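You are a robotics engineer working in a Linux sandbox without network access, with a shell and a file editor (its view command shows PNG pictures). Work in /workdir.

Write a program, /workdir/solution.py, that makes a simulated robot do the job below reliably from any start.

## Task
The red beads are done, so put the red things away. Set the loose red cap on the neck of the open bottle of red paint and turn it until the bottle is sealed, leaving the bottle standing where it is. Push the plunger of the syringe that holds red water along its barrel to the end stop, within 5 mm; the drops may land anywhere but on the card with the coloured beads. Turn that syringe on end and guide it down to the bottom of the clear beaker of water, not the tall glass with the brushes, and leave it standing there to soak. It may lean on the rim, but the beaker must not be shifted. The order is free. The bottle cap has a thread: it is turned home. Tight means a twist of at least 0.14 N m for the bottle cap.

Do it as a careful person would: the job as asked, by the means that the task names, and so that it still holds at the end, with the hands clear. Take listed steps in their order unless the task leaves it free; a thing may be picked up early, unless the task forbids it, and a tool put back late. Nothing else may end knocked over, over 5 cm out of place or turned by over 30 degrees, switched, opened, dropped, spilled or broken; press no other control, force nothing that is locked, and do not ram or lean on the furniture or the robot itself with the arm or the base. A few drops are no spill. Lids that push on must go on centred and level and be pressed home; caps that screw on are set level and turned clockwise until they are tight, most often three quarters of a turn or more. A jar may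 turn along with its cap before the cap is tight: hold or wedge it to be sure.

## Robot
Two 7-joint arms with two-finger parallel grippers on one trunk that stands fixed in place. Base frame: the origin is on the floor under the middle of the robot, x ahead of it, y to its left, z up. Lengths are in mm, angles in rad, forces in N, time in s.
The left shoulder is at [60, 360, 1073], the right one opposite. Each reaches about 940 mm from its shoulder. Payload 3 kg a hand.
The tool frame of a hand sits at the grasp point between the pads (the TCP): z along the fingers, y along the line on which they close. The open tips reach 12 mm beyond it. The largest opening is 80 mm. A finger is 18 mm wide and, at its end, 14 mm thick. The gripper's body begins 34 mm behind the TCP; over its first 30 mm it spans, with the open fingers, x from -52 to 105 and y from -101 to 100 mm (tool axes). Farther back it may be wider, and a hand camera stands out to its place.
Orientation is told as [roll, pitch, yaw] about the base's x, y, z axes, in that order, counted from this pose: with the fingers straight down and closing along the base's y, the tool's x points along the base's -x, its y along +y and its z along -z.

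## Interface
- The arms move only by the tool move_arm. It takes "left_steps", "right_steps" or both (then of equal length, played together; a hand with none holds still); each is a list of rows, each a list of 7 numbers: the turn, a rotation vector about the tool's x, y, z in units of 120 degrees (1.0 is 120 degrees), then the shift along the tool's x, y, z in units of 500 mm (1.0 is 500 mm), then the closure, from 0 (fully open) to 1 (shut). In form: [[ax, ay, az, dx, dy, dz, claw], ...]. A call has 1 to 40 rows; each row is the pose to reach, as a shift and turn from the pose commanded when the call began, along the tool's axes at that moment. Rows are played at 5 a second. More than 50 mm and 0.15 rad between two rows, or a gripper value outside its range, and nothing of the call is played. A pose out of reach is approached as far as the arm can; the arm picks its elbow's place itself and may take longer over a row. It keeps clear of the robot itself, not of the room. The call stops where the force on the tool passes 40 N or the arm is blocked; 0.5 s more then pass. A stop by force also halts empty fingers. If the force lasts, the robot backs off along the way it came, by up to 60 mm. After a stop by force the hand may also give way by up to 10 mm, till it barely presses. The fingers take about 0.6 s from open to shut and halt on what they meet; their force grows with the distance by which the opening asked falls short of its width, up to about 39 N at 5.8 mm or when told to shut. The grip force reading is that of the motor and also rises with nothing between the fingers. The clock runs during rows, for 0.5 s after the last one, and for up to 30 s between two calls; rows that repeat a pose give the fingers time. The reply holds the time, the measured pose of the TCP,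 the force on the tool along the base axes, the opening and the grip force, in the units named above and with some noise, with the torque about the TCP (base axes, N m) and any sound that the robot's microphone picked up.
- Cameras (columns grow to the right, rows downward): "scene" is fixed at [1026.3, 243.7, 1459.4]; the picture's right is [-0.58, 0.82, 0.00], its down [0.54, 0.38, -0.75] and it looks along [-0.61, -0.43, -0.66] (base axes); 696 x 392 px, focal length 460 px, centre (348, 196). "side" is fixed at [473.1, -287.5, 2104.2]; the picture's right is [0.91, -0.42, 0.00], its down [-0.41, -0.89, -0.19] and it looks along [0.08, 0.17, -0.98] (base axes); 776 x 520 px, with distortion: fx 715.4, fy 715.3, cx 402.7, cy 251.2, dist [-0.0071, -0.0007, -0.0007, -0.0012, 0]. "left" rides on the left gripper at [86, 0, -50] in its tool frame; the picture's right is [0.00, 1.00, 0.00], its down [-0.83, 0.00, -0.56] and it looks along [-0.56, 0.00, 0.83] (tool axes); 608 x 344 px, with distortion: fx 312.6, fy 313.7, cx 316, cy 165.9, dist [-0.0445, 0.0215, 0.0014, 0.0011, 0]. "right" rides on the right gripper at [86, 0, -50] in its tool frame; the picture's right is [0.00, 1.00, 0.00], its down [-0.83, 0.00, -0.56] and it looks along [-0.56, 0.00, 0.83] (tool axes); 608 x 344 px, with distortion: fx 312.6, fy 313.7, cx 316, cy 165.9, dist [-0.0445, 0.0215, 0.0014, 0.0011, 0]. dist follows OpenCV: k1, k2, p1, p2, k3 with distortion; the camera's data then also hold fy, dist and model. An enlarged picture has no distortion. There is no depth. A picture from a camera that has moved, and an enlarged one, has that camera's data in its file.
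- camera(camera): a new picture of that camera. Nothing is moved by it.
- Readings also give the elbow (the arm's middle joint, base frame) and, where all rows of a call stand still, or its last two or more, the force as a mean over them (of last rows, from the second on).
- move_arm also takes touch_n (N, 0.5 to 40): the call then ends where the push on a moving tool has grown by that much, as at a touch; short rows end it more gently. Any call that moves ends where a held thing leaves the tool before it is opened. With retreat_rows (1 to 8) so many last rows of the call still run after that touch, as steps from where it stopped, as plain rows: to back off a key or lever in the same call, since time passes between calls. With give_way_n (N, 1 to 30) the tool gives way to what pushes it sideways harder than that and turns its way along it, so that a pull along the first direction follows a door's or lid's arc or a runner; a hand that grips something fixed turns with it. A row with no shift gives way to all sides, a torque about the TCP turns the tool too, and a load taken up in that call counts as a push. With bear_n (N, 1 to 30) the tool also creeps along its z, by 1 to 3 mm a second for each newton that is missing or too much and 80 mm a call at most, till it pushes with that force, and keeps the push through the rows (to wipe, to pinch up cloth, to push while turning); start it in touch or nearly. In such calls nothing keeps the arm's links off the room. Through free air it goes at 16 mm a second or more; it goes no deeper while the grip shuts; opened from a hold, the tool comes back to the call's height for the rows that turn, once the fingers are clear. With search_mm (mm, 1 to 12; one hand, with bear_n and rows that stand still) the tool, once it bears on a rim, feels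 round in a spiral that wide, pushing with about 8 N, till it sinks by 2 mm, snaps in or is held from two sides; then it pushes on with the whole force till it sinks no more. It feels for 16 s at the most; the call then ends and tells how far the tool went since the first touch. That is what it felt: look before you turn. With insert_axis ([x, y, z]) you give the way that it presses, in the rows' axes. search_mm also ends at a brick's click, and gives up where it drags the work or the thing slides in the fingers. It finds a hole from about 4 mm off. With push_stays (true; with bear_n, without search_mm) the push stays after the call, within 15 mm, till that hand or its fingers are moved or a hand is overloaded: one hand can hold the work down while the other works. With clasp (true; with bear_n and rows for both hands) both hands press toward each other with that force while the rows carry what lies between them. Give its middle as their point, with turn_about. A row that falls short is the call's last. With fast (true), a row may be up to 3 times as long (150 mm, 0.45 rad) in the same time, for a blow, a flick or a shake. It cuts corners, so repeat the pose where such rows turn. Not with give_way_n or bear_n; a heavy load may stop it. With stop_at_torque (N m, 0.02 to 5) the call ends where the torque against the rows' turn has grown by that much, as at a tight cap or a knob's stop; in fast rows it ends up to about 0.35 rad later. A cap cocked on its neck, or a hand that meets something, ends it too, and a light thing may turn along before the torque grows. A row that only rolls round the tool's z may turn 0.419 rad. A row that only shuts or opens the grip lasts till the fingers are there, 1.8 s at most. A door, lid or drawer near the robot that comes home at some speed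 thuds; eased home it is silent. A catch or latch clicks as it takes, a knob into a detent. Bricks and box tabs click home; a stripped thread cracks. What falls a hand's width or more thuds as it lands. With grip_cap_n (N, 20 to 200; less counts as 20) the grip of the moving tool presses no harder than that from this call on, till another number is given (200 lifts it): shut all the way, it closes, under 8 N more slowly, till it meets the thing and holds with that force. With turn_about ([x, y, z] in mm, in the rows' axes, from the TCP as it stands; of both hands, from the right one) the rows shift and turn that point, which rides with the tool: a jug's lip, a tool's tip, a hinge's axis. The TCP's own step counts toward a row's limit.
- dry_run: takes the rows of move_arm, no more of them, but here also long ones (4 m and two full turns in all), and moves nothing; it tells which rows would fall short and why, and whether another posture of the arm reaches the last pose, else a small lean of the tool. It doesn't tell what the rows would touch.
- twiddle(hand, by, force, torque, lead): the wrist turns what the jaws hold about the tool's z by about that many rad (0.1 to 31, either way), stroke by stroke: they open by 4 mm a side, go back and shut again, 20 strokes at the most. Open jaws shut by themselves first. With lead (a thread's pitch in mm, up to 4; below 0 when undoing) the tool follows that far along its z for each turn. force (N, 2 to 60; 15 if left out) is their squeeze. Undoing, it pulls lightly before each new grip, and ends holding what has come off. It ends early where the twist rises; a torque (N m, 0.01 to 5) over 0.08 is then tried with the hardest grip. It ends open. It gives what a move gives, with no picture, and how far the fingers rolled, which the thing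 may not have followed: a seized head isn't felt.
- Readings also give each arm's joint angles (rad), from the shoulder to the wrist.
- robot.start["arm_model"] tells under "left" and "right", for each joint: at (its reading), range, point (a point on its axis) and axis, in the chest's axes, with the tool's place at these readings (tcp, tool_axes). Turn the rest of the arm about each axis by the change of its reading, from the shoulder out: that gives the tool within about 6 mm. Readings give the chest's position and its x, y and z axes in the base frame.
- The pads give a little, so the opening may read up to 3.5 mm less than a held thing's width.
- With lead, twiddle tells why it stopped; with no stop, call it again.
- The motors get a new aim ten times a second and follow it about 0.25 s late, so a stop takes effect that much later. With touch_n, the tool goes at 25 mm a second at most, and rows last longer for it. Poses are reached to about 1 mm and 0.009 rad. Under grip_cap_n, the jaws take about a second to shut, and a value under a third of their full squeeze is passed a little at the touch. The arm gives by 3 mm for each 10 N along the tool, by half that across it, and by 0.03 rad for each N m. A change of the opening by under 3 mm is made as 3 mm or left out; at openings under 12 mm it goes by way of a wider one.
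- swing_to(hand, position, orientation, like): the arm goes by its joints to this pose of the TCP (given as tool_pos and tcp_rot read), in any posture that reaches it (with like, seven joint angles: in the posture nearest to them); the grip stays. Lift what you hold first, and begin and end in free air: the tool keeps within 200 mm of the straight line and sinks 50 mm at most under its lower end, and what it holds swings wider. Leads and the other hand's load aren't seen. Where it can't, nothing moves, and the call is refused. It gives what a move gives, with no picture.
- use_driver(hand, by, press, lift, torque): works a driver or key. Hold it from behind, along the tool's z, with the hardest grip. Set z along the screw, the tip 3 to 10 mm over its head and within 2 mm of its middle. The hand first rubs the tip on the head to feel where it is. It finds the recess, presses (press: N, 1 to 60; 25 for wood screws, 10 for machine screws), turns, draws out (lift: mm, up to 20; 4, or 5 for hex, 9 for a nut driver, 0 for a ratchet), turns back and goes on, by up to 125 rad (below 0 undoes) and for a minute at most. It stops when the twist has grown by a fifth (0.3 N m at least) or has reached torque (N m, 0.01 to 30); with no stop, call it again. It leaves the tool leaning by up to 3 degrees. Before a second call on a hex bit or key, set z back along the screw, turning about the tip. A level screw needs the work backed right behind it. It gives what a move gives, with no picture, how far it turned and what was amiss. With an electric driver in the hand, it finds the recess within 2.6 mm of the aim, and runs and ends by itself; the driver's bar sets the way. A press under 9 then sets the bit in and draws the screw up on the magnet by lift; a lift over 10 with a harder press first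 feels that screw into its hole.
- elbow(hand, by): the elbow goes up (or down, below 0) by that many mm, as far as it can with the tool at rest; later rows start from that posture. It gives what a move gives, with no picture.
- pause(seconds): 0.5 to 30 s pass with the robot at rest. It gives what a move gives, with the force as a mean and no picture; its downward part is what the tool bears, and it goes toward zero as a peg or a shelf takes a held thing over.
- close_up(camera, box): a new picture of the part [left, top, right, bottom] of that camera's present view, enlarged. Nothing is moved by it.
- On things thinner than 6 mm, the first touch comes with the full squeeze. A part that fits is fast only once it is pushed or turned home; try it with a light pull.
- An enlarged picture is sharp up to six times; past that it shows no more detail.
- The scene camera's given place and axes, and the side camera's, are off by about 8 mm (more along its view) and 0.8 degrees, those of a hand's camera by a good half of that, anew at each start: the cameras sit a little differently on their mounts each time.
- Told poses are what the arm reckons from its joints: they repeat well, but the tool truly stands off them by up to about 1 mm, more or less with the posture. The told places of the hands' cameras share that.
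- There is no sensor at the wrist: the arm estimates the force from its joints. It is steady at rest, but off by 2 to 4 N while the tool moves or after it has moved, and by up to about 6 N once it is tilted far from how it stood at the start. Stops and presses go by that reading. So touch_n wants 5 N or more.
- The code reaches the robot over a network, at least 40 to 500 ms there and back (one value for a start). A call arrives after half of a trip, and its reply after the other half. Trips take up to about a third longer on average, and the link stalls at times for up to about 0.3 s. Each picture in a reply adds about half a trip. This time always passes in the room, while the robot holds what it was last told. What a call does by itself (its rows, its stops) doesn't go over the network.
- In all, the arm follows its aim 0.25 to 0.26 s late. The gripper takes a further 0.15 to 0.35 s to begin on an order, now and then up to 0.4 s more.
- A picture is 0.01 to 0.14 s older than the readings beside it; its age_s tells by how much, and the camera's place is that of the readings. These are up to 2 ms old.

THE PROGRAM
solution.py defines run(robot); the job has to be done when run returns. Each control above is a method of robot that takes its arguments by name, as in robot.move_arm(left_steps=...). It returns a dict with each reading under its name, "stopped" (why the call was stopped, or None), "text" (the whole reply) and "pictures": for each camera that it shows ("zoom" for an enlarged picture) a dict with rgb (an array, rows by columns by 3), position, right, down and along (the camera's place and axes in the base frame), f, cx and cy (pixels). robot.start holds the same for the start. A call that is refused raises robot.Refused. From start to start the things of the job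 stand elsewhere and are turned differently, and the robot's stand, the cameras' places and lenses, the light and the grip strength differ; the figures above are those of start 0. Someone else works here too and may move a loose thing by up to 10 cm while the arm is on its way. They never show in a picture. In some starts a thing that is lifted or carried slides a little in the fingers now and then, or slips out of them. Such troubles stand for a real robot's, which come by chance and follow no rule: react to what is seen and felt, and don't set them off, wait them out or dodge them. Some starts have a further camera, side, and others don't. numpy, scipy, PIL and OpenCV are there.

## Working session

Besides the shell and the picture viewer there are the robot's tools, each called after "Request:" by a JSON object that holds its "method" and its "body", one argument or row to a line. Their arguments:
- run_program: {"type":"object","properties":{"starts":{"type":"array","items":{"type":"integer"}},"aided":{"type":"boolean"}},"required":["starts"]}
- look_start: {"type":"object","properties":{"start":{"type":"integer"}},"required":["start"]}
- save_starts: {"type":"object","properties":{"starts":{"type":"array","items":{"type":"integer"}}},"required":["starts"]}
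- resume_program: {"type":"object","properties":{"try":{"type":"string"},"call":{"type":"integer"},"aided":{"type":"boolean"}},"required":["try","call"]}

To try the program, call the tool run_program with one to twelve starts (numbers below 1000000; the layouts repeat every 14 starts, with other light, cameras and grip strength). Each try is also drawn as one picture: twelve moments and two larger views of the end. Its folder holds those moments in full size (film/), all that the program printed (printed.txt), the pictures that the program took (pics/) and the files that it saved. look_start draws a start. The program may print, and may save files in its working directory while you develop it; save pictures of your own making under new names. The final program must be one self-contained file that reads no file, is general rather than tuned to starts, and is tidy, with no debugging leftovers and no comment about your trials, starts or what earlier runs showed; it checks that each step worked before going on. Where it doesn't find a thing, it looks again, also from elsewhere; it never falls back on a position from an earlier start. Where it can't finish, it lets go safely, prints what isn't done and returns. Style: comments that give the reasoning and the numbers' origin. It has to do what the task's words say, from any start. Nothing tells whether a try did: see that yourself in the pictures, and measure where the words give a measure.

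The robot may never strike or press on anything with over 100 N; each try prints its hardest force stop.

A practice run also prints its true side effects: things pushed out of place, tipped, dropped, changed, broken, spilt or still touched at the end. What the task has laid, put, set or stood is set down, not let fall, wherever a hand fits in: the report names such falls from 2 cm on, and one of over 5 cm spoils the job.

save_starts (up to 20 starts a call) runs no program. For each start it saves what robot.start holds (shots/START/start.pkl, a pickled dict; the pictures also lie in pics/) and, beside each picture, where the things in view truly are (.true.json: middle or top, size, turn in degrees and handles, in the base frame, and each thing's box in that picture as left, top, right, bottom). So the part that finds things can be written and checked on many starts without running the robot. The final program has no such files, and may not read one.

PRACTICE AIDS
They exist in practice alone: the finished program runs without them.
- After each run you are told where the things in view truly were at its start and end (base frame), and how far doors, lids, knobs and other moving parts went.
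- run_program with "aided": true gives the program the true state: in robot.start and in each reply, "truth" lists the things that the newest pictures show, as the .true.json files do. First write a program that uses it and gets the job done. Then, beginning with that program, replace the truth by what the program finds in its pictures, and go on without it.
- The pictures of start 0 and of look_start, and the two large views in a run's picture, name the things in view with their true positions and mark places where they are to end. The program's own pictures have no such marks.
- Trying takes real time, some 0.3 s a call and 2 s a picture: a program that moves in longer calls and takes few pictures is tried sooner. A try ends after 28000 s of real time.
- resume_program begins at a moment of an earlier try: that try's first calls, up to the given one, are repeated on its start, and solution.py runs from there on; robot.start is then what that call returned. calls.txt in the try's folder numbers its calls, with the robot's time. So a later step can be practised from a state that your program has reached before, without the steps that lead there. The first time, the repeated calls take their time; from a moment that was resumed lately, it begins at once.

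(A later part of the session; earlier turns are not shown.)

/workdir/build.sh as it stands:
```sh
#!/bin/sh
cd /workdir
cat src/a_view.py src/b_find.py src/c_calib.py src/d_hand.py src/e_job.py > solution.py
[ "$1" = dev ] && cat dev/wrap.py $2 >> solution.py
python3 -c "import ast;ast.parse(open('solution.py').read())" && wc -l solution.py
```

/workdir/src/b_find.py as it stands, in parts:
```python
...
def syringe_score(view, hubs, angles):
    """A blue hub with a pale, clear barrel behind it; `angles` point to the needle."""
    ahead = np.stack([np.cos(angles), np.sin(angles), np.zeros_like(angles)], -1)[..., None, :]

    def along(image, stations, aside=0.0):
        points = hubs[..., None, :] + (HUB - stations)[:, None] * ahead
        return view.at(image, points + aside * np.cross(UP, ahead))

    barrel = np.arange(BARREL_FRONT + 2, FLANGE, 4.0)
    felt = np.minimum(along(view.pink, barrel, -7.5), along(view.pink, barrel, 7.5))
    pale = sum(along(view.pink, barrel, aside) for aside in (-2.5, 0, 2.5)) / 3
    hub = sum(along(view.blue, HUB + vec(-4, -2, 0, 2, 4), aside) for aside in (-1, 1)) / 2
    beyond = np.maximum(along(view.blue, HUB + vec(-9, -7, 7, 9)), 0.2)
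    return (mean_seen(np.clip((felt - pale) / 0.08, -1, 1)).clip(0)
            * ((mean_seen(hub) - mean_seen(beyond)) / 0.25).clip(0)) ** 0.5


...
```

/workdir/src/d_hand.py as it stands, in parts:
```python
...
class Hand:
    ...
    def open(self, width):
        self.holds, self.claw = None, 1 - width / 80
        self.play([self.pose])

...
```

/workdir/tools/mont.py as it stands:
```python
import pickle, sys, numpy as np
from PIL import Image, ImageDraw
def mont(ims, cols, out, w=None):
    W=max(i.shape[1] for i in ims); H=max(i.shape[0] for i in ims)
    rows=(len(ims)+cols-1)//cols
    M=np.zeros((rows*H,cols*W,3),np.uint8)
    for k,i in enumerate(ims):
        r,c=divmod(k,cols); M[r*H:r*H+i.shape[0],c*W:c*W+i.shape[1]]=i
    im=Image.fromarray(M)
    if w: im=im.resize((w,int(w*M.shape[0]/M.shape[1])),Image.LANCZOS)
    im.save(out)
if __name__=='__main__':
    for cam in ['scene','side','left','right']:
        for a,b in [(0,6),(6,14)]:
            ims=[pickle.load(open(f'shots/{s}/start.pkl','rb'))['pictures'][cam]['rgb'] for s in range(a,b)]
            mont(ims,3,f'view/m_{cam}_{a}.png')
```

View /workdir/view/a.png

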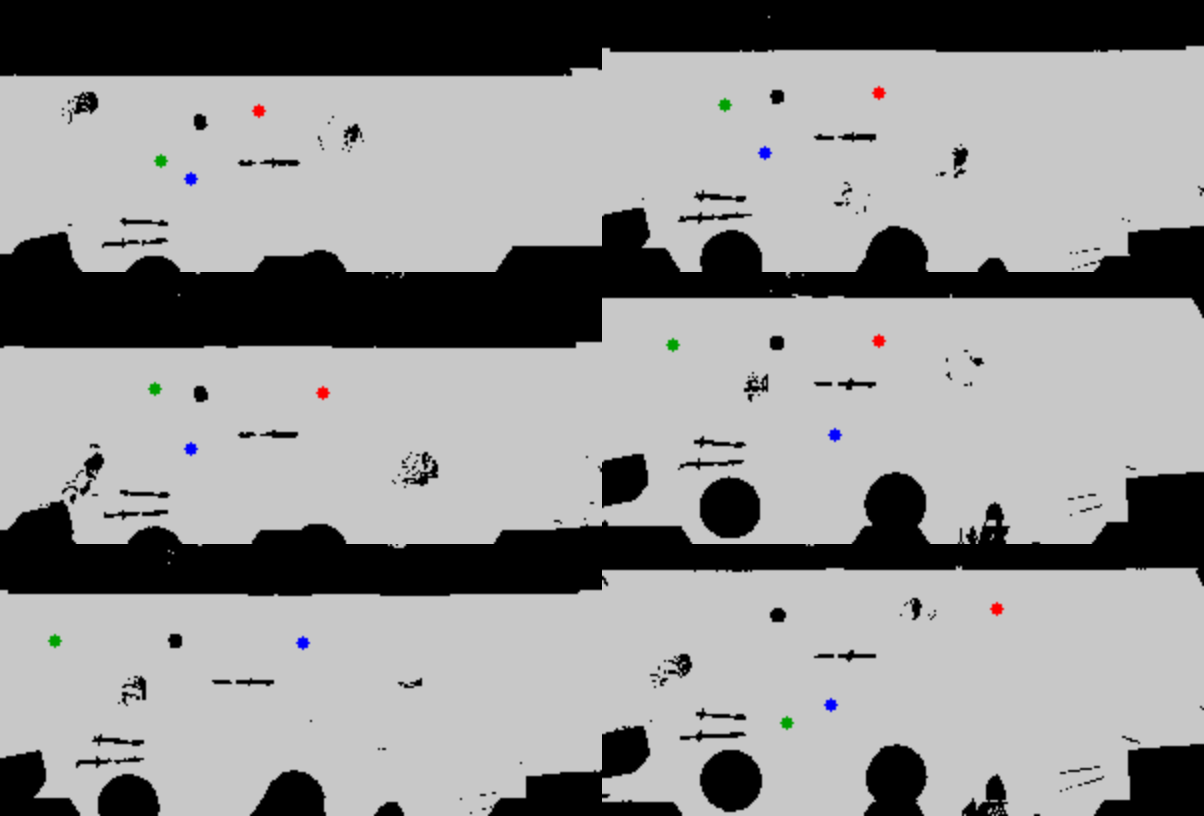

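```bash
cd /workdir && sed -i 's/(felt - pale) \/ 0.08/(felt - pale) \/ 0.06/; s/mean_seen(beyond)) \/ 0.25)/mean_seen(beyond)) \/ 0.16)/' src/b_find.py && ./build.sh dev
```

```text
952 solution.py
```

Request:
{"method": "run_program", "body": {
  "starts": [0,2,9,10],
  "aided": true
}}

```text
start 0: the program ran to its end; ended at 201 s after 181 calls; force stops 0; side effects: none; picture: runs/011_start0/film.png
truly, at the start (base frame, mm): bottle of red watercolour middle [626.0, -417.0, 815.0], turned 133.0 degrees; blue-hub syringe plunger middle [750.0, -44.0, 767.0], slid to 30.6 (shut 0.0, open 53.0); blue-hub syringe middle [750.0, -106.0, 765.0], turned 0.0 degrees; lab beaker middle [688.0, 85.0, 807.0], turned 160.0 degrees; bottle cap middle [670.0, -200.0, 768.0], turned -90.0 degrees
truly, at the end (base frame, mm): bottle of red watercolour middle [625.0, -418.0, 815.0], turned 115.0 degrees; blue-hub syringe plunger middle [695.0, 109.0, 848.0], slid to 0.1 (shut 0.0, open 53.0); blue-hub syringe middle [692.0, 101.0, 818.0], turned -23.0 degrees; lab beaker middle [688.0, 85.0, 807.0], turned 160.0 degrees; bottle cap middle [625.0, -418.0, 866.0], turned 168.0 degrees
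truly, parts that move: blue-hub syringe plunger slides from 0 (shut) to 53 (open) mm: 30.6 at the start, -0 to 30.6 on the way, 0.1 at the end; green-hub syringe plunger slides from 0 (shut) to 53 (open) mm: -0 at the start, -0 to -0 on the way, -0 at the end; yellow-hub syringe plunger slides from 0 (shut) to 53 (open) mm: 25.5 at the start, 25.5 to 25.5 on the way, 25.5 at the end
twist -0.15000000000000002
push False 119.84585061601086
bottom True 2.0

start 2: the program ran to its end; ended at 296 s after 239 calls; force stops 0; side effects: none; picture: runs/011_start2/film.png
truly, at the start (base frame, mm): bottle of red watercolour middle [789.0, -104.0, 815.0], turned 125.0 degrees; blue-hub syringe plunger middle [700.0, -94.0, 767.0], slid to 30.6 (shut 0.0, open 53.0); blue-hub syringe middle [700.0, -156.0, 765.0], turned 0.0 degrees; lab beaker middle [729.0, 98.0, 807.0], turned -41.0 degrees; bottle cap middle [620.0, -250.0, 768.0], turned -90.0 degrees
truly, at the end (base frame, mm): bottle of red watercolour middle [790.0, -105.0, 815.0], turned 104.0 degrees; blue-hub syringe plunger middle [700.0, -94.0, 767.0], slid to 30.6 (shut 0.0, open 53.0); blue-hub syringe middle [700.0, -156.0, 765.0], turned 0.0 degrees; lab beaker middle [729.0, 98.0, 807.0], turned -41.0 degrees; bottle cap middle [790.0, -105.0, 866.0], turned -162.0 degrees; needle guard middle [853.0, -310.0, 765.0], turned -177.0 degrees; green-hub syringe middle [819.0, -344.0, 765.0], turned 176.0 degrees; green-hub syringe plunger middle [817.0, -376.0, 766.0], slid to -0.0 (shut 0.0, open 53.0); scalloped card middle [942.0, -15.0, 761.0], turned -115.0 degrees; yellow-hub syringe middle [855.0, -349.0, 765.0], turned -177.0 degrees; yellow-hub syringe plunger middle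 [858.0, -406.0, 767.0], slid to 25.5 (shut 0.0, open 53.0); blank scalloped card middle [952.0, -346.0, 761.0], turned 70.0 degrees; stacked paper cup middle [983.0, 140.0, 785.0], turned 34.0 degrees; stacked paper cup middle [980.0, 145.0, 786.0], turned 66.0 degrees; stacked paper cup middle [977.0, 149.0, 787.0], turned -140.0 degrees; stacked paper cup middle [974.0, 154.0, 787.0], turned -155.0 degrees
truly, parts that move: blue-hub syringe plunger slides from 0 (shut) to 53 (open) mm: 30.6 at the start, 30.6 to 30.6 on the way, 30.6 at the end; green-hub syringe plunger slides from 0 (shut) to 53 (open) mm: -0 at the start, -0 to -0 on the way, -0 at the end; yellow-hub syringe plunger slides from 0 (shut) to 53 (open) mm: 25.5 at the start, 25.5 to 25.5 on the way, 25.5 at the end
twist -0.08
the syringe could not be taken
the syringe could not be taken
the syringe could not be taken

start 9: the program ran to its end; ended at 223 s after 201 calls; force stops 0; side effects: none; picture: runs/011_start9/film.png
truly, at the start (base frame, mm): bottle of red watercolour middle [640.0, -289.0, 815.0], turned -30.0 degrees; blue-hub syringe plunger middle [650.0, -94.0, 767.0], slid to 30.6 (shut 0.0, open 53.0); blue-hub syringe middle [650.0, -156.0, 765.0], turned 0.0 degrees; lab beaker middle [616.0, 133.0, 807.0], turned -80.0 degrees; bottle cap middle [570.0, -250.0, 768.0], turned -90.0 degrees; innermost cup of the lying stack middle [915.0, 167.0, 790.0], turned -148.0 degrees; stacked paper cup middle [918.0, 163.0, 789.0], turned 40.0 degrees; stacked paper cup middle [921.0, 158.0, 788.0], turned 19.0 degrees; stacked paper cup middle [924.0, 154.0, 787.0], turned -155.0 degrees; stacked paper cup middle [927.0, 149.0, 787.0], turned -140.0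 degrees; stacked paper cup middle [930.0, 145.0, 786.0], turned 66.0 degrees; stacked paper cup middle [933.0, 140.0, 785.0], turned 34.0 degrees; scalloped card middle [892.0, -15.0, 761.0], turned -115.0 degrees; green-hub syringe middle [769.0, -344.0, 765.0], turned 176.0 degrees; green-hub syringe plunger middle [767.0, -376.0, 766.0], slid to -0.0 (shut 0.0, open 53.0)
truly, at the end (base frame, mm): bottle of red watercolour middle [641.0, -290.0, 815.0], turned -35.0 degrees; blue-hub syringe plunger middle [592.0, 132.0, 848.0], slid to 0.1 (shut 0.0, open 53.0); blue-hub syringe middle [601.0, 131.0, 818.0], turned -18.0 degrees; lab beaker middle [616.0, 133.0, 807.0], turned -80.0 degrees; bottle cap middle [641.0, -290.0, 866.0], turned -118.0 degrees
truly, parts that move: blue-hub syringe plunger slides from 0 (shut) to 53 (open) mm: 30.6 at the start, -0 to 30.6 on the way, 0.1 at the end; green-hub syringe plunger slides from 0 (shut) to 53 (open) mm: -0 at the start, -0 to -0 on the way, -0 at the end; yellow-hub syringe plunger slides from 0 (shut) to 53 (open) mm: 25.5 at the start, 25.5 to 25.5 on the way, 25.5 at the end
twist -0.19
push False 120.5394522857708
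bottom True 0.2999999999999545

start 10: the program ran to its end; ended at 598 s after 460 calls; force stops 1, the hardest at 40 N; side effects: red bottle was pushed out of place; red bottle/cap is still touched; picture: runs/011_start10/film.png
truly, at the start (base frame, mm): bottle of red watercolour middle [837.0, -151.0, 815.0], turned 1.0 degrees; blue-hub syringe plunger middle [650.0, -44.0, 767.0], slid to 30.6 (shut 0.0, open 53.0); blue-hub syringe middle [650.0, -106.0, 765.0], turned 0.0 degrees; lab beaker middle [600.0, 356.0, 807.0], turned 94.0 degrees; bottle cap middle [570.0, -200.0, 768.0], turned -90.0 degrees; green-hub syringe middle [769.0, -294.0, 765.0], turned 176.0 degrees; green-hub syringe plunger middle [767.0, -326.0, 766.0], slid to -0.0 (shut 0.0, open 53.0); needle guard middle [803.0, -260.0, 765.0], turned -177.0 degrees; yellow-hub syringe middle [805.0, -299.0, 765.0], turned -177.0 degrees; yellow-hub syringe plunger middle [808.0, -356.0, 767.0], slid to 25.5 (shut 0.0, open 53.0); needle guard middle [772.0, -469.0, 763.0], turned -20.0 degrees
truly, at the end (base frame, mm): bottle of red watercolour middle [579.0, -48.0, 974.0], turned 23.0 degrees; blue-hub syringe plunger middle [650.0, -44.0, 767.0], slid to 30.6 (shut 0.0, open 53.0); blue-hub syringe middle [650.0, -106.0, 765.0], turned 0.0 degrees; lab beaker middle [600.0, 356.0, 807.0], turned 94.0 degrees; bottle cap middle [579.0, -48.0, 1024.0], turned -131.0 degrees; needle guard middle [803.0, -260.0, 765.0], turned -177.0 degrees; green-hub syringe middle [769.0, -294.0, 765.0], turned 176.0 degrees; scalloped card middle [892.0, 35.0, 761.0], turned -115.0 degrees; green-hub syringe plunger middle [767.0, -326.0, 766.0], slid to -0.0 (shut 0.0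, open 53.0); yellow-hub syringe middle [805.0, -299.0, 765.0], turned -177.0 degrees
truly, parts that move: blue-hub syringe plunger slides from 0 (shut) to 53 (open) mm: 30.6 at the start, 30.6 to 30.6 on the way, 30.6 at the end; green-hub syringe plunger slides from 0 (shut) to 53 (open) mm: -0 at the start, -0 to -0 on the way, -0 at the end; yellow-hub syringe plunger slides from 0 (shut) to 53 (open) mm: 25.5 at the start, 25.5 to 25.5 on the way, 25.5 at the end
the right hand was stopped (stopped in row 2 (right hand): the force on the tool passed its limit at 40 N (the readings are from after the stop); the commanded pose is now the measured one)
the cap is not to be seen
the cap is not to be seen
the syringe is not to be seen
the syringe is not to be seen
the syringe is not to be seen
```

```bash
cd /workdir && sed -i 's/.*//;d' /dev/null; short(){ sed -E 's/close_bottle>|soak_syringe>//; s/ t[0-9.]+ / /; s/stopped in row ([0-9]+).*got/TOUCH\1/' "$@"; }; short runs/011_start0/log.txt | sed -n '24,62p' | cut -c1-190; echo ...; short runs/011_start0/log.txt | grep -n "tighten" | grep -v " cam " | tail -12 | cut -c1-190;  short runs/011_start0/log.txt | grep -E "empty_syr|stand_in|##" | cut -c1-200
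```

```text
24 tNone take>pick>find>look cam right
25 take>pick>open r [592.9,-222.2,1031.0] [0.002,0.0,0.252] F[-0.3,0.7,-0.6] Tz-0.1 w46.0   
26 take>pick>travel r [647.0,-208.1,921.6] [0.0,0.002,0.304] F[-1.7,-0.6,-0.3] Tz-0.17 w46.0   
27 tNone take>pick>look cam right
28 take>pick r [670.2,-201.3,922.1] [0.0,0.002,0.302] F[-1.3,-1.0,-0.5] Tz0.0 w46.0   
29 take>pick r [670.1,-200.4,820.8] [0.0,0.0,0.304] F[-0.5,0.4,-0.1] Tz-0.13 w46.0   
30 tNone take>pick>look cam right
31 take>pick>settle r [670.4,-200.4,788.5] [0.002,0.001,0.295] F[-1.1,-0.2,-0.1] Tz0.05 w46.0   
32 take>pick>touch r [670.9,-200.1,773.1] [0.0,0.001,0.295] F[-0.9,-0.2,0.4] Tz0.05 w46.0 {'touch_n': 5} TOUCH10 
33 take>pick>settle r [669.9,-201.1,776.3] [-0.005,0.0,0.3] F[-0.3,0.5,-1.0] Tz-0.09 w46.0   
34 take>pick>settle r [671.0,-199.9,775.7] [0.004,0.002,0.3] F[0.1,-1.1,-0.9] Tz0.03 w46.0   
35 take>pick>settle r [670.3,-200.5,776.3] [-0.002,-0.009,0.3] F[-0.5,-0.1,-1.8] Tz0.03 w46.0   
36 take>pick>grasp>shut r [670.1,-200.6,776.0] [-0.003,-0.003,0.3] F[-0.7,-0.2,-0.6] Tz-0.06 w26.7    cap(670,-201,768,-90,0)
37 seat_cap>sight_neck>travel r [669.5,-200.6,920.1] [-0.003,-0.002,0.3] F[-0.1,0.5,-1.9] Tz-0.04 w26.7    cap(670,-201,912,-90,0)
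38 seat_cap>sight_neck>travel r [627.8,-415.4,919.6] [0.0,-0.002,0.258] F[-1.0,0.2,-0.5] Tz0.05 w26.7    cap(628,-415,912,-92,0)
39 seat_cap>sight_neck>travel r [626.5,-417.7,904.0] [0.0,-0.002,0.258] F[0.6,-0.3,-1.2] Tz-0.08 w26.7    cap(627,-418,896,-92,0)
40 tNone seat_cap>sight_neck>look cam right cap(627,-418,897,-92,0)
41 seat_cap>sight_neck r [626.9,-417.4,904.2] [0.002,0.0,2.99] F[-0.6,-1.0,-0.6] Tz-0.01 w26.7    cap(626,-417,897,64,0)
42 seat_cap>sight_neck r [625.3,-417.3,904.6] [-0.005,-0.002,-2.882] F[-1.0,0.3,-0.5] Tz-0.08 w26.7    cap(624,-418,897,88,0)
43 tNone seat_cap>sight_neck>look cam right
44 seat_cap>settle r [626.7,-417.0,890.9] [0.004,0.002,-2.874] F[-0.7,-0.2,-0.6] Tz0.0 w26.7    cap(626,-417,883,88,0)
45 seat_cap>settle r [625.7,-417.7,890.7] [0.002,0.0,-2.883] F[-0.4,-0.1,-0.7] Tz-0.08 w26.7    cap(625,-418,883,88,0)
46 seat_cap>settle r [626.6,-417.2,890.6] [-0.005,-0.002,-2.883] F[-1.4,0.1,-1.4] Tz-0.08 w26.7    cap(626,-417,883,88,0)
47 seat_cap>settle r [626.5,-417.0,890.6] [0.004,0.002,-2.884] F[-1.7,0.0,-0.4] Tz-0.01 w26.7   
48 seat_cap>touch r [626.6,-416.9,876.5] [0.002,0.002,-2.884] F[-0.4,0.3,0.0] Tz0.01 w26.7 {'touch_n': 6} TOUCH9  bot(626,-417,815,134,0) cap(626,-417,869,88,0)
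49 tNone tighten>look cam right
50 tighten r [626.7,-417.2,876.5] [0.002,0.002,-2.884] F[-0.6,1.0,5.2] Tz0.01 w26.7   
51 tighten r [627.1,-417.2,876.4] [0.002,0.0,-2.884] F[-4.2,0.7,12.0] Tz0.0 w26.7    cap(626,-417,868,88,0)
52 tighten r [627.0,-417.2,876.4] [-0.002,0.0,-2.883] F[-4.5,0.0,18.2] Tz0.04 w26.7   
53 tighten r [627.1,-417.0,876.1] [-0.002,0.002,-2.883] F[-6.0,0.1,24.5] Tz0.03 w26.7   
54 tighten r [627.0,-417.0,876.0] [0.002,0.004,-2.883] F[-4.8,-0.8,28.4] Tz0.01 w26.7   
55 tighten r [627.0,-417.1,875.9] [0.0,0.004,-3.026] F[-3.4,2.2,30.3] Tz0.14 w26.7    cap(626,-417,868,80,0)
56 tNone tighten>look cam right
57 tighten r [627.0,-417.2,875.8] [0.002,0.004,3.121] F[-3.9,1.2,33.2] Tz0.05 w26.7    cap(626,-417,868,72,0)
58 tNone tighten>look cam right
59 tighten r [627.1,-417.3,875.7] [0.002,0.002,2.976] F[-1.7,0.5,30.1] Tz0.03 w26.7    cap(626,-417,868,64,0)
60 tNone tighten>look cam right
61 tighten r [627.1,-417.4,875.6] [0.0,0.0,2.842] F[-2.5,0.7,31.7] Tz0.04 w26.7    cap(626,-417,868,56,0)
62 tNone tighten>look cam right
...
107:107 tighten r [626.0,-416.9,873.5] [-0.002,0.0,-0.377] F[-0.7,0.0,32.9] Tz0.12 w26.7    cap(626,-417,866,-128,0)
109:109 tighten r [626.0,-416.8,873.4] [0.0,0.0,-0.524] F[0.1,0.0,33.3] Tz0.06 w26.7    cap(626,-417,866,-137,0)
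111:111 tighten r [626.1,-416.7,873.3] [-0.002,0.0,-0.663] F[-1.9,1.9,34.0] Tz0.21 w26.7    cap(626,-417,866,-145,0)
113:113 tighten r [626.2,-416.7,873.1] [0.003,0.0,-0.803] F[2.3,1.0,31.9] Tz0.0 w26.7    bot(626,-417,815,132,0) cap(626,-417,866,-153,0)
115:115 tighten r [626.3,-416.6,873.0] [-0.002,0.0,-0.939] F[-1.5,3.2,34.0] Tz0.1 w26.7    cap(626,-417,866,-160,0)
117:117 tighten r [626.4,-416.6,872.9] [0.0,0.002,-1.08] F[-0.2,-1.0,31.6] Tz0.33 w26.7    cap(626,-417,866,-168,0)
119:119 tighten r [626.3,-416.5,872.8] [0.0,0.0,-1.213] F[0.4,-0.7,31.2] Tz0.27 w26.7    bot(626,-417,815,130,0) cap(626,-417,866,-176,0)
121:121 tighten r [626.8,-416.9,872.9] [0.0,0.0,-1.354] F[1.6,0.8,33.0] Tz0.15 w26.7    bot(627,-418,815,123,0) cap(627,-418,866,176,0)
123:123 tighten r [626.8,-416.8,872.9] [0.0,-0.001,-1.49] F[-1.0,0.2,35.1] Tz0.05 w26.7    bot(627,-418,815,115,0) cap(627,-418,866,168,0)
125:125 tighten r [625.6,-417.3,872.9] [0.003,0.002,-1.499] F[3.9,2.0,13.1] Tz-0.01 w26.7    bot(626,-418,815,115,0) cap(625,-418,866,168,0)
126:126 tighten>open r [625.5,-417.8,872.8] [0.0,0.002,-1.501] F[-0.9,-0.6,-0.5] Tz-0.1 w45.6    bot(625,-418,815,115,0)
128:127 tighten r [622.8,-416.6,895.5] [-0.016,-0.002,-1.501] F[-0.7,-0.1,-2.0] Tz0.07 w45.6   
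## twist -0.15000000000000002
149 empty_syringe>travel r [750.8,-74.4,920.6] [-0.007,-0.005,1.574] F[-0.5,0.1,-1.0] Tz0.16 w9.1    syr(751,-105,912,0,91)
150 empty_syringe>travel r [650.6,-83.5,950.2] [-0.007,-0.782,1.573] F[0.0,-1.4,-1.2] Tz0.2 w9.1    syr(650,-100,923,0,136)
151 tNone empty_syringe>look cam right
152 empty_syringe>shut l [450.5,420.6,1130.0] [0.0,0.008,-0.002] F[-1.1,2.1,-0.1] Tz0.09 w0.0    syr(651,-100,923,0,136)
153 empty_syringe>travel l [650.5,38.4,1059.8] [-0.787,0.002,0.002] F[-0.6,2.5,-0.5] Tz0.12 w0.0    syr(650,-100,922,0,136)
154 empty_syringe>settle l [650.6,-0.4,1020.6] [-0.787,0.002,0.002] F[-0.3,0.8,0.7] Tz0.16 w0.0    syr(650,-101,922,0,136)
155 tNone empty_syringe>look cam left
156 empty_syringe>touch l [651.4,-45.5,977.0] [-0.787,-0.002,0.003] F[-2.4,6.1,4.1] Tz0.29 w0.0 {'touch_n': 12}   plu(-0.0,) syr(651,-103,921,0,135)
## push False 119.84585061601086
157 tNone empty_syringe>look cam right
158 empty_syringe l [649.7,-34.2,986.9] [-0.785,0.0,-0.005] F[-1.6,0.1,-1.8] Tz0.2 w0.0    syr(650,-101,922,0,136)
159 empty_syringe>open l [649.8,-35.1,987.0] [-0.785,0.0,-0.005] F[-1.4,0.4,-2.2] Tz0.14 w32.0    syr(650,-101,923,0,136)
160 empty_syringe l [650.9,-55.7,966.5] [-0.785,0.0,0.001] F[-1.2,0.2,-0.3] Tz0.1 w32.0   
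161 empty_syringe>settle l [650.0,-56.5,966.1] [-0.785,0.0,0.001] F[-1.3,0.2,-0.8] Tz0.15 w32.0   
162 empty_syringe>settle l [651.0,-55.5,966.1] [-0.785,0.0,0.001] F[-1.6,0.4,-1.0] Tz0.09 w32.0   
163 empty_syringe>settle l [651.0,-55.6,966.1] [-0.785,0.0,0.001] F[-1.6,0.4,-1.0] Tz0.08 w32.0   
164 empty_syringe>settle l [650.1,-56.3,967.5] [-0.785,0.0,0.001] F[-1.6,0.4,-1.0] Tz0.02 w32.0    syr(650,-101,922,0,136)
165 empty_syringe>grasp>shut l [650.1,-56.3,967.4] [-0.786,0.0,-0.007] F[-1.3,-0.1,-0.9] Tz0.03 w11.7    syr(650,-101,923,0,135)
166 empty_syringe>open r [650.2,-83.6,950.0] [-0.005,-0.78,1.572] F[-1.0,-0.9,-0.8] Tz0.09 w32.0   
167 empty_syringe r [649.9,-155.2,978.3] [-0.007,-0.78,1.572] F[0.0,-0.4,-1.1] Tz0.01 w32.0   
169 stand_in_beaker>find>travel l [650.0,-56.4,1018.4] [-0.786,0.0,-0.007] F[0.0,0.6,-1.5] Tz0.14 w11.7    syr(650,-101,974,0,135)
170 stand_in_beaker>find>travel l [611.9,118.9,1030.3] [0.003,0.0,-0.406] F[-0.6,-0.1,-2.5] Tz0.17 w11.7    syr(612,119,967,-23,180)
171 tNone stand_in_beaker>find>look cam left
172 stand_in_beaker>travel l [686.8,83.3,1019.1] [-0.002,0.0,-0.407] F[-0.6,0.7,-0.1] Tz0.06 w11.7    plu(0.1,) syr(687,83,956,-22,180)
173 stand_in_beaker>travel l [686.6,83.6,986.5] [-0.002,0.002,-0.407] F[0.1,1.2,-0.6] Tz0.1 w11.7    syr(687,84,923,-22,180)
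174 tNone stand_in_beaker>look cam left
175 stand_in_beaker l [686.4,85.9,895.4] [-0.002,0.002,-0.407] F[0.2,1.9,-1.5] Tz0.24 w11.7    syr(687,86,832,-22,180)
176 stand_in_beaker>touch l [686.9,85.1,883.1] [-0.002,0.002,-0.407] F[-0.5,0.9,-2.5] Tz0.26 w11.7 {'touch_n': 5} TOUCH10  syr(687,85,820,-22,180)
## bottom True 2.0
177 stand_in_beaker>open l [686.9,85.1,883.1] [-0.002,0.002,-0.407] F[-0.6,0.9,-2.5] Tz0.27 w23.7    syr(688,87,820,-22,177)
178 stand_in_beaker>open l [686.8,85.1,883.1] [0.004,-0.002,-0.407] F[0.2,1.4,-2.6] Tz0.21 w69.7    syr(692,97,819,-22,167)
179 stand_in_beaker l [686.7,85.3,942.6] [0.004,-0.002,-0.407] F[0.6,2.5,-1.4] Tz0.02 w69.7    syr(692,101,818,-23,164)
180 tNone stand_in_beaker>look cam leftsed: couldn't edit /dev/null: not a regular file
```

```bash
cd /workdir && cat > tools/lg <<'E'
#!/bin/sh
sed -E 's/close_bottle>|soak_syringe>//; s/ t([0-9.]+|None) / /; s/stopped in row ([0-9]+).*got/TOUCH\1/; s/ +/ /g' "$1/log.txt"
E
chmod +x tools/lg; tools/lg runs/011_start2 | grep -A12 "## twist" | cut -c1-170; tools/lg runs/011_start2 | grep -m1 "seat_cap>touch"; echo; tools/lg runs/011_start10 | grep -E "seat_cap|tighten" | grep -v " cam " | head -32| cut -c1-200; tools/lg runs/011_start9 | grep -E "seat_cap>touch|tighten>open"
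```

```text
## twist -0.08
129 tighten r [785.9,-105.1,891.1] [-0.03,0.005,-1.06] F[1.6,1.0,1.2] Tz0.0 w45.6 
130 park>travel r [786.3,-104.9,920.1] [-0.03,0.005,-1.058] F[1.1,0.5,1.1] Tz-0.09 w45.6 
131 park>travel r [450.9,-419.8,1129.6] [0.0,0.0,0.003] F[1.3,0.8,-1.4] Tz-0.14 w45.6 
132 take>pick>find>travel r [624.9,-163.0,1030.6] [-0.004,-0.005,0.337] F[1.2,0.5,0.5] Tz-0.09 w45.6 
133 take>pick>find>look cam right
134 take>pick>open r [625.1,-162.1,1029.7] [-0.004,-0.003,0.337] F[0.3,0.1,1.3] Tz-0.05 w27.6 
135 take>pick>travel r [700.2,-132.7,920.3] [-0.004,0.553,-1.6] F[2.5,1.6,0.9] Tz-0.09 w27.6 
136 take>pick>travel r [699.9,-132.5,916.8] [0.0,0.553,-1.597] F[4.2,0.1,2.3] Tz0.06 w27.6 
137 take>pick>look cam right
138 take>pick>find>travel r [624.7,-161.5,1030.1] [-0.004,0.002,0.34] F[1.8,1.2,0.8] Tz-0.03 w27.6 
139 take>pick>find>look cam right
140 take>pick>open r [625.0,-161.5,1030.0] [-0.003,0.002,0.337] F[2.0,1.6,0.9] Tz-0.06 w27.6 
49 seat_cap>touch r [789.6,-102.9,877.6] [-0.003,-0.009,-2.443] F[0.9,1.9,-0.5] Tz0.04 w26.6 {'touch_n': 6} TOUCH9 bot(789,-104,815,125,1) cap(789,-104,869,118,1)

41 seat_cap>sight_neck>travel r [571.6,-199.5,920.2] [-0.002,-0.009,0.298] F[0.6,-0.4,-1.2] Tz0.03 w26.9 cap(570,-200,914,-90,0)
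42 seat_cap>sight_neck>travel r [831.0,-149.9,918.2] [0.0,0.002,0.63] F[0.3,-0.4,0.1] Tz0.06 w26.9 cap(830,-151,912,-71,1)
43 seat_cap>sight_neck>travel r [835.5,-149.5,903.3] [0.002,0.0,0.62] F[0.5,0.2,0.0] Tz-0.03 w26.9 cap(835,-150,897,-72,1)
45 seat_cap>sight_neck r [837.4,-151.1,905.1] [0.0,0.003,-2.929] F[1.1,-0.9,-0.6] Tz0.07 w26.9 cap(838,-151,899,85,1)
46 seat_cap>sight_neck r [837.5,-151.2,902.0] [0.003,-0.002,-2.522] F[1.2,-0.9,-1.1] Tz-0.07 w26.9 cap(838,-151,896,109,0)
48 seat_cap>settle r [836.6,-152.2,890.0] [-0.005,-0.005,-2.515] F[-0.5,0.0,-1.0] Tz-0.06 w26.9 cap(838,-152,883,109,0)
49 seat_cap>settle r [837.1,-150.9,889.8] [0.002,0.007,-2.515] F[-0.2,-0.9,-0.2] Tz-0.06 w26.9 cap(838,-150,883,109,1)
50 seat_cap>settle r [836.6,-152.4,889.9] [0.004,-0.002,-2.524] F[-0.5,-1.1,0.3] Tz-0.04 w26.9 cap(838,-152,884,108,0)
51 seat_cap>settle r [837.2,-150.4,890.7] [-0.005,-0.003,-2.515] F[0.3,1.0,0.4] Tz-0.1 w26.9 cap(838,-150,884,109,0)
52 seat_cap>touch r [837.4,-150.4,884.7] [-0.005,-0.003,-2.515] F[0.0,-0.4,1.1] Tz0.01 w26.9 {'touch_n': 6} TOUCH6 cap(838,-150,878,109,0)
53 seat_cap r [837.4,-150.5,884.6] [-0.001,0.0,-2.515] F[0.7,0.9,10.1] Tz0.0 w26.9 {'bear_n': 10} bot(837,-151,815,2,0)
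54 seat_cap r [835.7,-151.4,896.1] [-0.005,-0.005,-2.515] F[1.0,-0.2,-0.1] Tz-0.04 w26.9 cap(836,-151,890,109,1)
55 seat_cap>sight_neck r [837.6,-151.2,902.4] [-0.002,-0.001,1.031] F[0.7,0.1,-1.3] Tz-0.06 w26.9 cap(837,-152,896,-48,0)
56 seat_cap>sight_neck r [836.2,-151.5,904.3] [-0.002,-0.002,0.62] F[1.5,-0.4,0.1] Tz-0.04 w26.9 cap(835,-152,898,-71,0)
58 seat_cap>sight_neck r [837.6,-150.9,902.9] [-0.002,-0.002,-2.941] F[0.2,-1.4,-0.2] Tz-0.06 w26.9 cap(839,-151,896,85,0)
59 seat_cap>sight_neck r [838.5,-151.5,903.8] [0.002,0.0,-2.513] F[0.9,-0.8,-0.1] Tz-0.17 w26.9 cap(839,-151,897,109,0)
61 seat_cap>settle r [836.5,-150.8,891.3] [0.002,0.002,-2.515] F[0.9,-0.4,1.1] Tz-0.04 w26.9 cap(837,-150,885,109,0)
62 seat_cap>settle r [836.8,-151.0,889.7] [0.002,0.002,-2.524] F[0.5,-1.1,1.0] Tz-0.04 w26.9 cap(837,-150,883,109,0)
63 seat_cap>settle r [836.9,-150.8,889.6] [-0.007,0.0,-2.523] F[1.0,-1.3,-0.4] Tz-0.01 w26.9 cap(838,-150,883,109,0)
64 seat_cap>settle r [836.8,-150.8,890.5] [0.003,-0.007,-2.523] F[-0.2,-0.2,-0.6] Tz-0.01 w26.9 cap(837,-150,884,109,1)
65 seat_cap>touch r [837.3,-150.8,875.0] [0.003,-0.007,-2.523] F[-0.2,-0.4,0.7] Tz0.05 w26.6 {'touch_n': 6} TOUCH9 bot(838,-151,815,1,0) cap(838,-150,869,109,0)
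67 tighten r [837.2,-151.2,875.0] [0.002,0.002,-2.524] F[-0.9,-0.3,5.1] Tz0.05 w26.6 cap(838,-151,869,109,0)
68 tighten r [837.3,-151.2,874.9] [0.0,0.004,-2.524] F[-2.5,-0.8,9.6] Tz0.05 w26.6 cap(838,-151,868,109,0)
69 tighten r [837.3,-151.2,874.9] [0.002,0.005,-2.524] F[-2.2,-1.3,14.3] Tz0.06 w26.6 
70 tighten r [838.1,-150.6,875.0] [-0.001,0.003,-2.526] F[-1.6,-0.3,17.9] Tz0.05 w26.6 cap(839,-150,868,109,0)
71 tighten r [838.5,-150.5,875.0] [0.0,0.007,-2.526] F[-2.7,-1.1,23.4] Tz0.05 w26.6 bot(839,-150,815,1,1) cap(839,-150,868,109,1)
72 tighten r [838.3,-150.8,874.0] [0.0,-0.001,-2.522] F[-3.1,-1.0,25.5] Tz-0.03 w26.9 bot(839,-151,815,1,0) cap(839,-150,869,110,0)
73 tighten r [838.3,-150.8,873.9] [0.0,-0.001,-2.521] F[-3.7,-1.0,27.6] Tz0.0 w26.6 cap(839,-151,868,110,0)
74 tighten r [838.1,-150.9,873.8] [0.0,0.002,-2.52] F[-3.4,0.0,29.8] Tz0.02 w26.6 
75 tighten r [838.3,-150.6,873.7] [0.0,0.0,-2.658] F[-2.9,-2.7,31.6] Tz0.03 w26.6 cap(839,-150,868,102,0)
77 tighten r [838.4,-150.5,873.6] [0.001,0.002,-2.8] F[-3.9,-1.0,31.7] Tz0.02 w26.6 cap(839,-150,868,94,0)
79 tighten r [838.2,-150.3,873.5] [0.003,0.005,-2.943] F[-3.3,-2.7,33.8] Tz-0.08 w26.6 bot(839,-150,815,1,0) cap(839,-150,868,86,0)
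75 seat_cap>touch r [640.4,-289.3,876.7] [0.003,0.002,-2.667] F[-0.7,0.9,0.5] Tz-0.01 w26.8 {'touch_n': 6} TOUCH9 bot(640,-290,815,-31,0) cap(640,-289,869,145,1)
149 tighten>open r [640.4,-289.7,871.2] [-0.001,0.0,-0.997] F[-0.9,1.4,-0.5] Tz-0.03 w45.8 
```

```bash
cd /workdir && tools/lg runs/011_start10 | grep -B14 -m1 "##" | grep -v " cam " | cut -c1-160; tools/lg runs/011_start9 | grep -E "take>|put_down" | grep -v settle | head -32 | cut -c1-160; python3 - <<'E'
import pickle,sys
sys.path.insert(0,'tools')
from mont import mont
S=pickle.load(open('runs/011_start2/shots.pkl','rb')); a=[s['pic']['rgb'] for s in S if s['n'] in(133,137)]
S=pickle.load(open('runs/011_start0/shots.pkl','rb')); a+=[s['pic']['rgb'] for s in S if s['n'] in(30,43,151,155,157,174,180)]
mont(a,3,'view/a.png')
E
```

```text
137 tighten r [838.6,-151.0,870.9] [-0.004,0.0,-0.295] F[2.9,0.2,33.9] Tz-0.07 w26.6 cap(838,-151,866,-122,0)
139 tighten r [838.6,-151.2,870.8] [0.0,0.002,-0.44] F[-0.4,-3.2,35.0] Tz-0.07 w26.6 cap(838,-151,866,-131,0)
141 tighten r [838.5,-151.2,870.7] [0.0,-0.002,-0.578] F[3.2,-2.5,32.2] Tz-0.02 w26.6 cap(838,-151,866,-139,0)
143 tighten r [838.5,-151.1,870.6] [-0.002,0.0,-0.711] F[-2.5,-1.9,33.5] Tz-0.02 w26.6 bot(838,-151,815,-2,0) cap(838,-151,866,-146,0)
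145 tighten r [838.4,-150.5,870.8] [0.002,0.0,-0.853] F[1.0,0.1,33.5] Tz0.16 w26.6 bot(838,-150,815,-5,0) cap(838,-150,866,-154,0)
147 tighten r [838.3,-151.0,870.7] [0.002,0.002,-0.988] F[-1.8,-1.3,34.5] Tz0.18 w26.6 bot(838,-150,815,-9,0) cap(838,-150,866,-162,0)
149 tighten r [839.5,-151.5,870.7] [-0.002,0.0,-1.025] F[-0.9,0.2,3.4] Tz-0.1 w26.6 stopped in row 2 (right hand): the force on the tool passed its limit at 40 
## the right hand was stopped (stopped in row 2 (right hand): the force on the tool passed its limit at 40 N (the readings are from after the stop); the command
23 take>pick>find>travel r [491.6,-267.7,1030.2] [-0.004,0.004,0.208] F[-1.3,-1.0,-0.3] Tz0.03 w80.0 
24 take>pick>find>look cam right
25 take>pick>open r [491.5,-268.0,1030.2] [0.002,0.003,0.208] F[-0.7,-0.9,-0.2] Tz-0.01 w46.0 
26 take>pick>travel r [546.4,-238.0,920.7] [-0.002,-0.3,-0.483] F[-1.6,0.3,-0.2] Tz0.1 w46.0 
27 take>pick>look cam right
28 take>pick r [568.4,-249.4,921.1] [-0.004,-0.3,-0.481] F[-1.2,0.9,-0.6] Tz-0.04 w46.0 
29 take>pick r [568.2,-248.0,820.9] [-0.002,-0.302,-0.482] F[-0.9,1.6,-0.2] Tz-0.01 w46.0 
30 take>pick>look cam right
35 take>pick>touch r [567.6,-247.7,775.1] [-0.002,-0.291,-0.48] F[-0.6,0.9,-0.1] Tz-0.13 w46.0 {'touch_n': 5} TOUCH9 
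39 take>pick>grasp>shut r [567.6,-248.4,777.9] [0.0,-0.3,-0.48] F[0.2,0.9,-1.5] Tz-0.19 w26.8 
40 take>put_down>travel r [567.7,-249.4,921.0] [0.002,-0.3,-0.48] F[-0.5,0.4,0.0] Tz-0.1 w26.8 cap(570,-251,911,-90,0)
41 take>put_down>travel r [571.8,-458.3,919.7] [-0.002,-0.297,-0.195] F[-0.4,0.8,0.2] Tz-0.06 w26.8 cap(575,-459,910,-74,0)
42 take>put_down>travel r [572.6,-460.2,801.0] [-0.002,-0.302,-0.187] F[0.1,0.8,-1.1] Tz-0.02 w26.8 cap(575,-460,791,-73,0)
43 take>put_down>touch r [572.2,-460.5,778.1] [-0.002,-0.302,-0.189] F[-0.3,0.5,0.4] Tz-0.14 w26.8 {'touch_n': 5} TOUCH14 cap(575,-461,768,-73,0)
44 take>put_down>open r [572.2,-460.5,778.0] [-0.002,-0.302,-0.189] F[-0.1,0.7,-0.1] Tz-0.13 w45.8 
45 take>put_down r [572.3,-460.7,817.5] [-0.004,-0.302,-0.186] F[-0.3,0.5,-1.8] Tz-0.27 w45.8 
46 take>pick>find>travel r [571.6,-461.3,921.1] [-0.002,-0.302,-0.189] F[0.2,0.1,-1.9] Tz-0.08 w45.8 
47 take>pick>find>travel r [494.8,-444.5,1029.6] [0.002,-0.004,-0.188] F[-0.1,1.5,-0.8] Tz-0.09 w45.8 
48 take>pick>find>look cam right
49 take>pick>open r [495.0,-444.6,1029.3] [0.002,-0.002,-0.188] F[-0.2,1.4,-0.9] Tz-0.04 w45.8 
50 take>pick>travel r [550.4,-456.6,922.1] [0.002,0.0,-0.188] F[-1.9,1.4,-0.3] Tz-0.13 w45.8 
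51 take>pick>look cam right
52 take>pick r [575.2,-461.1,921.8] [0.002,0.0,-0.188] F[-1.7,0.5,-0.5] Tz0.03 w45.8 
53 take>pick r [574.5,-460.7,821.1] [0.002,0.002,-0.181] F[-1.3,0.4,-0.5] Tz0.05 w45.8 
54 take>pick>look cam right
58 take>pick>touch r [574.4,-460.5,773.0] [0.002,0.001,-0.19] F[-1.2,1.6,0.6] Tz0.03 w45.8 {'touch_n': 5} TOUCH10 
63 take>pick>grasp>shut r [574.6,-460.2,776.2] [-0.007,-0.007,-0.19] F[-0.9,1.2,-0.6] Tz-0.08 w26.8 cap(575,-460,768,-73,0)
153 take>pick>find>travel r [575.5,-165.1,1029.1] [-0.002,0.003,0.361] F[0.2,-0.1,-0.2] Tz-0.15 w45.8 
154 take>pick>find>look cam right
155 take>pick>open r [575.4,-165.1,1028.9] [-0.002,0.005,0.361] F[0.1,-0.1,-0.2] Tz-0.14 w27.8 
156 take>pick>travel r [650.5,-151.0,920.0] [-0.002,0.005,1.546] F[0.6,1.3,-1.0] Tz0.02 w27.8 
157 take>pick>travel r [650.2,-152.1,919.1] [-0.003,-0.004,1.544] F[0.9,1.5,-0.7] Tz0.0 w27.8 
```

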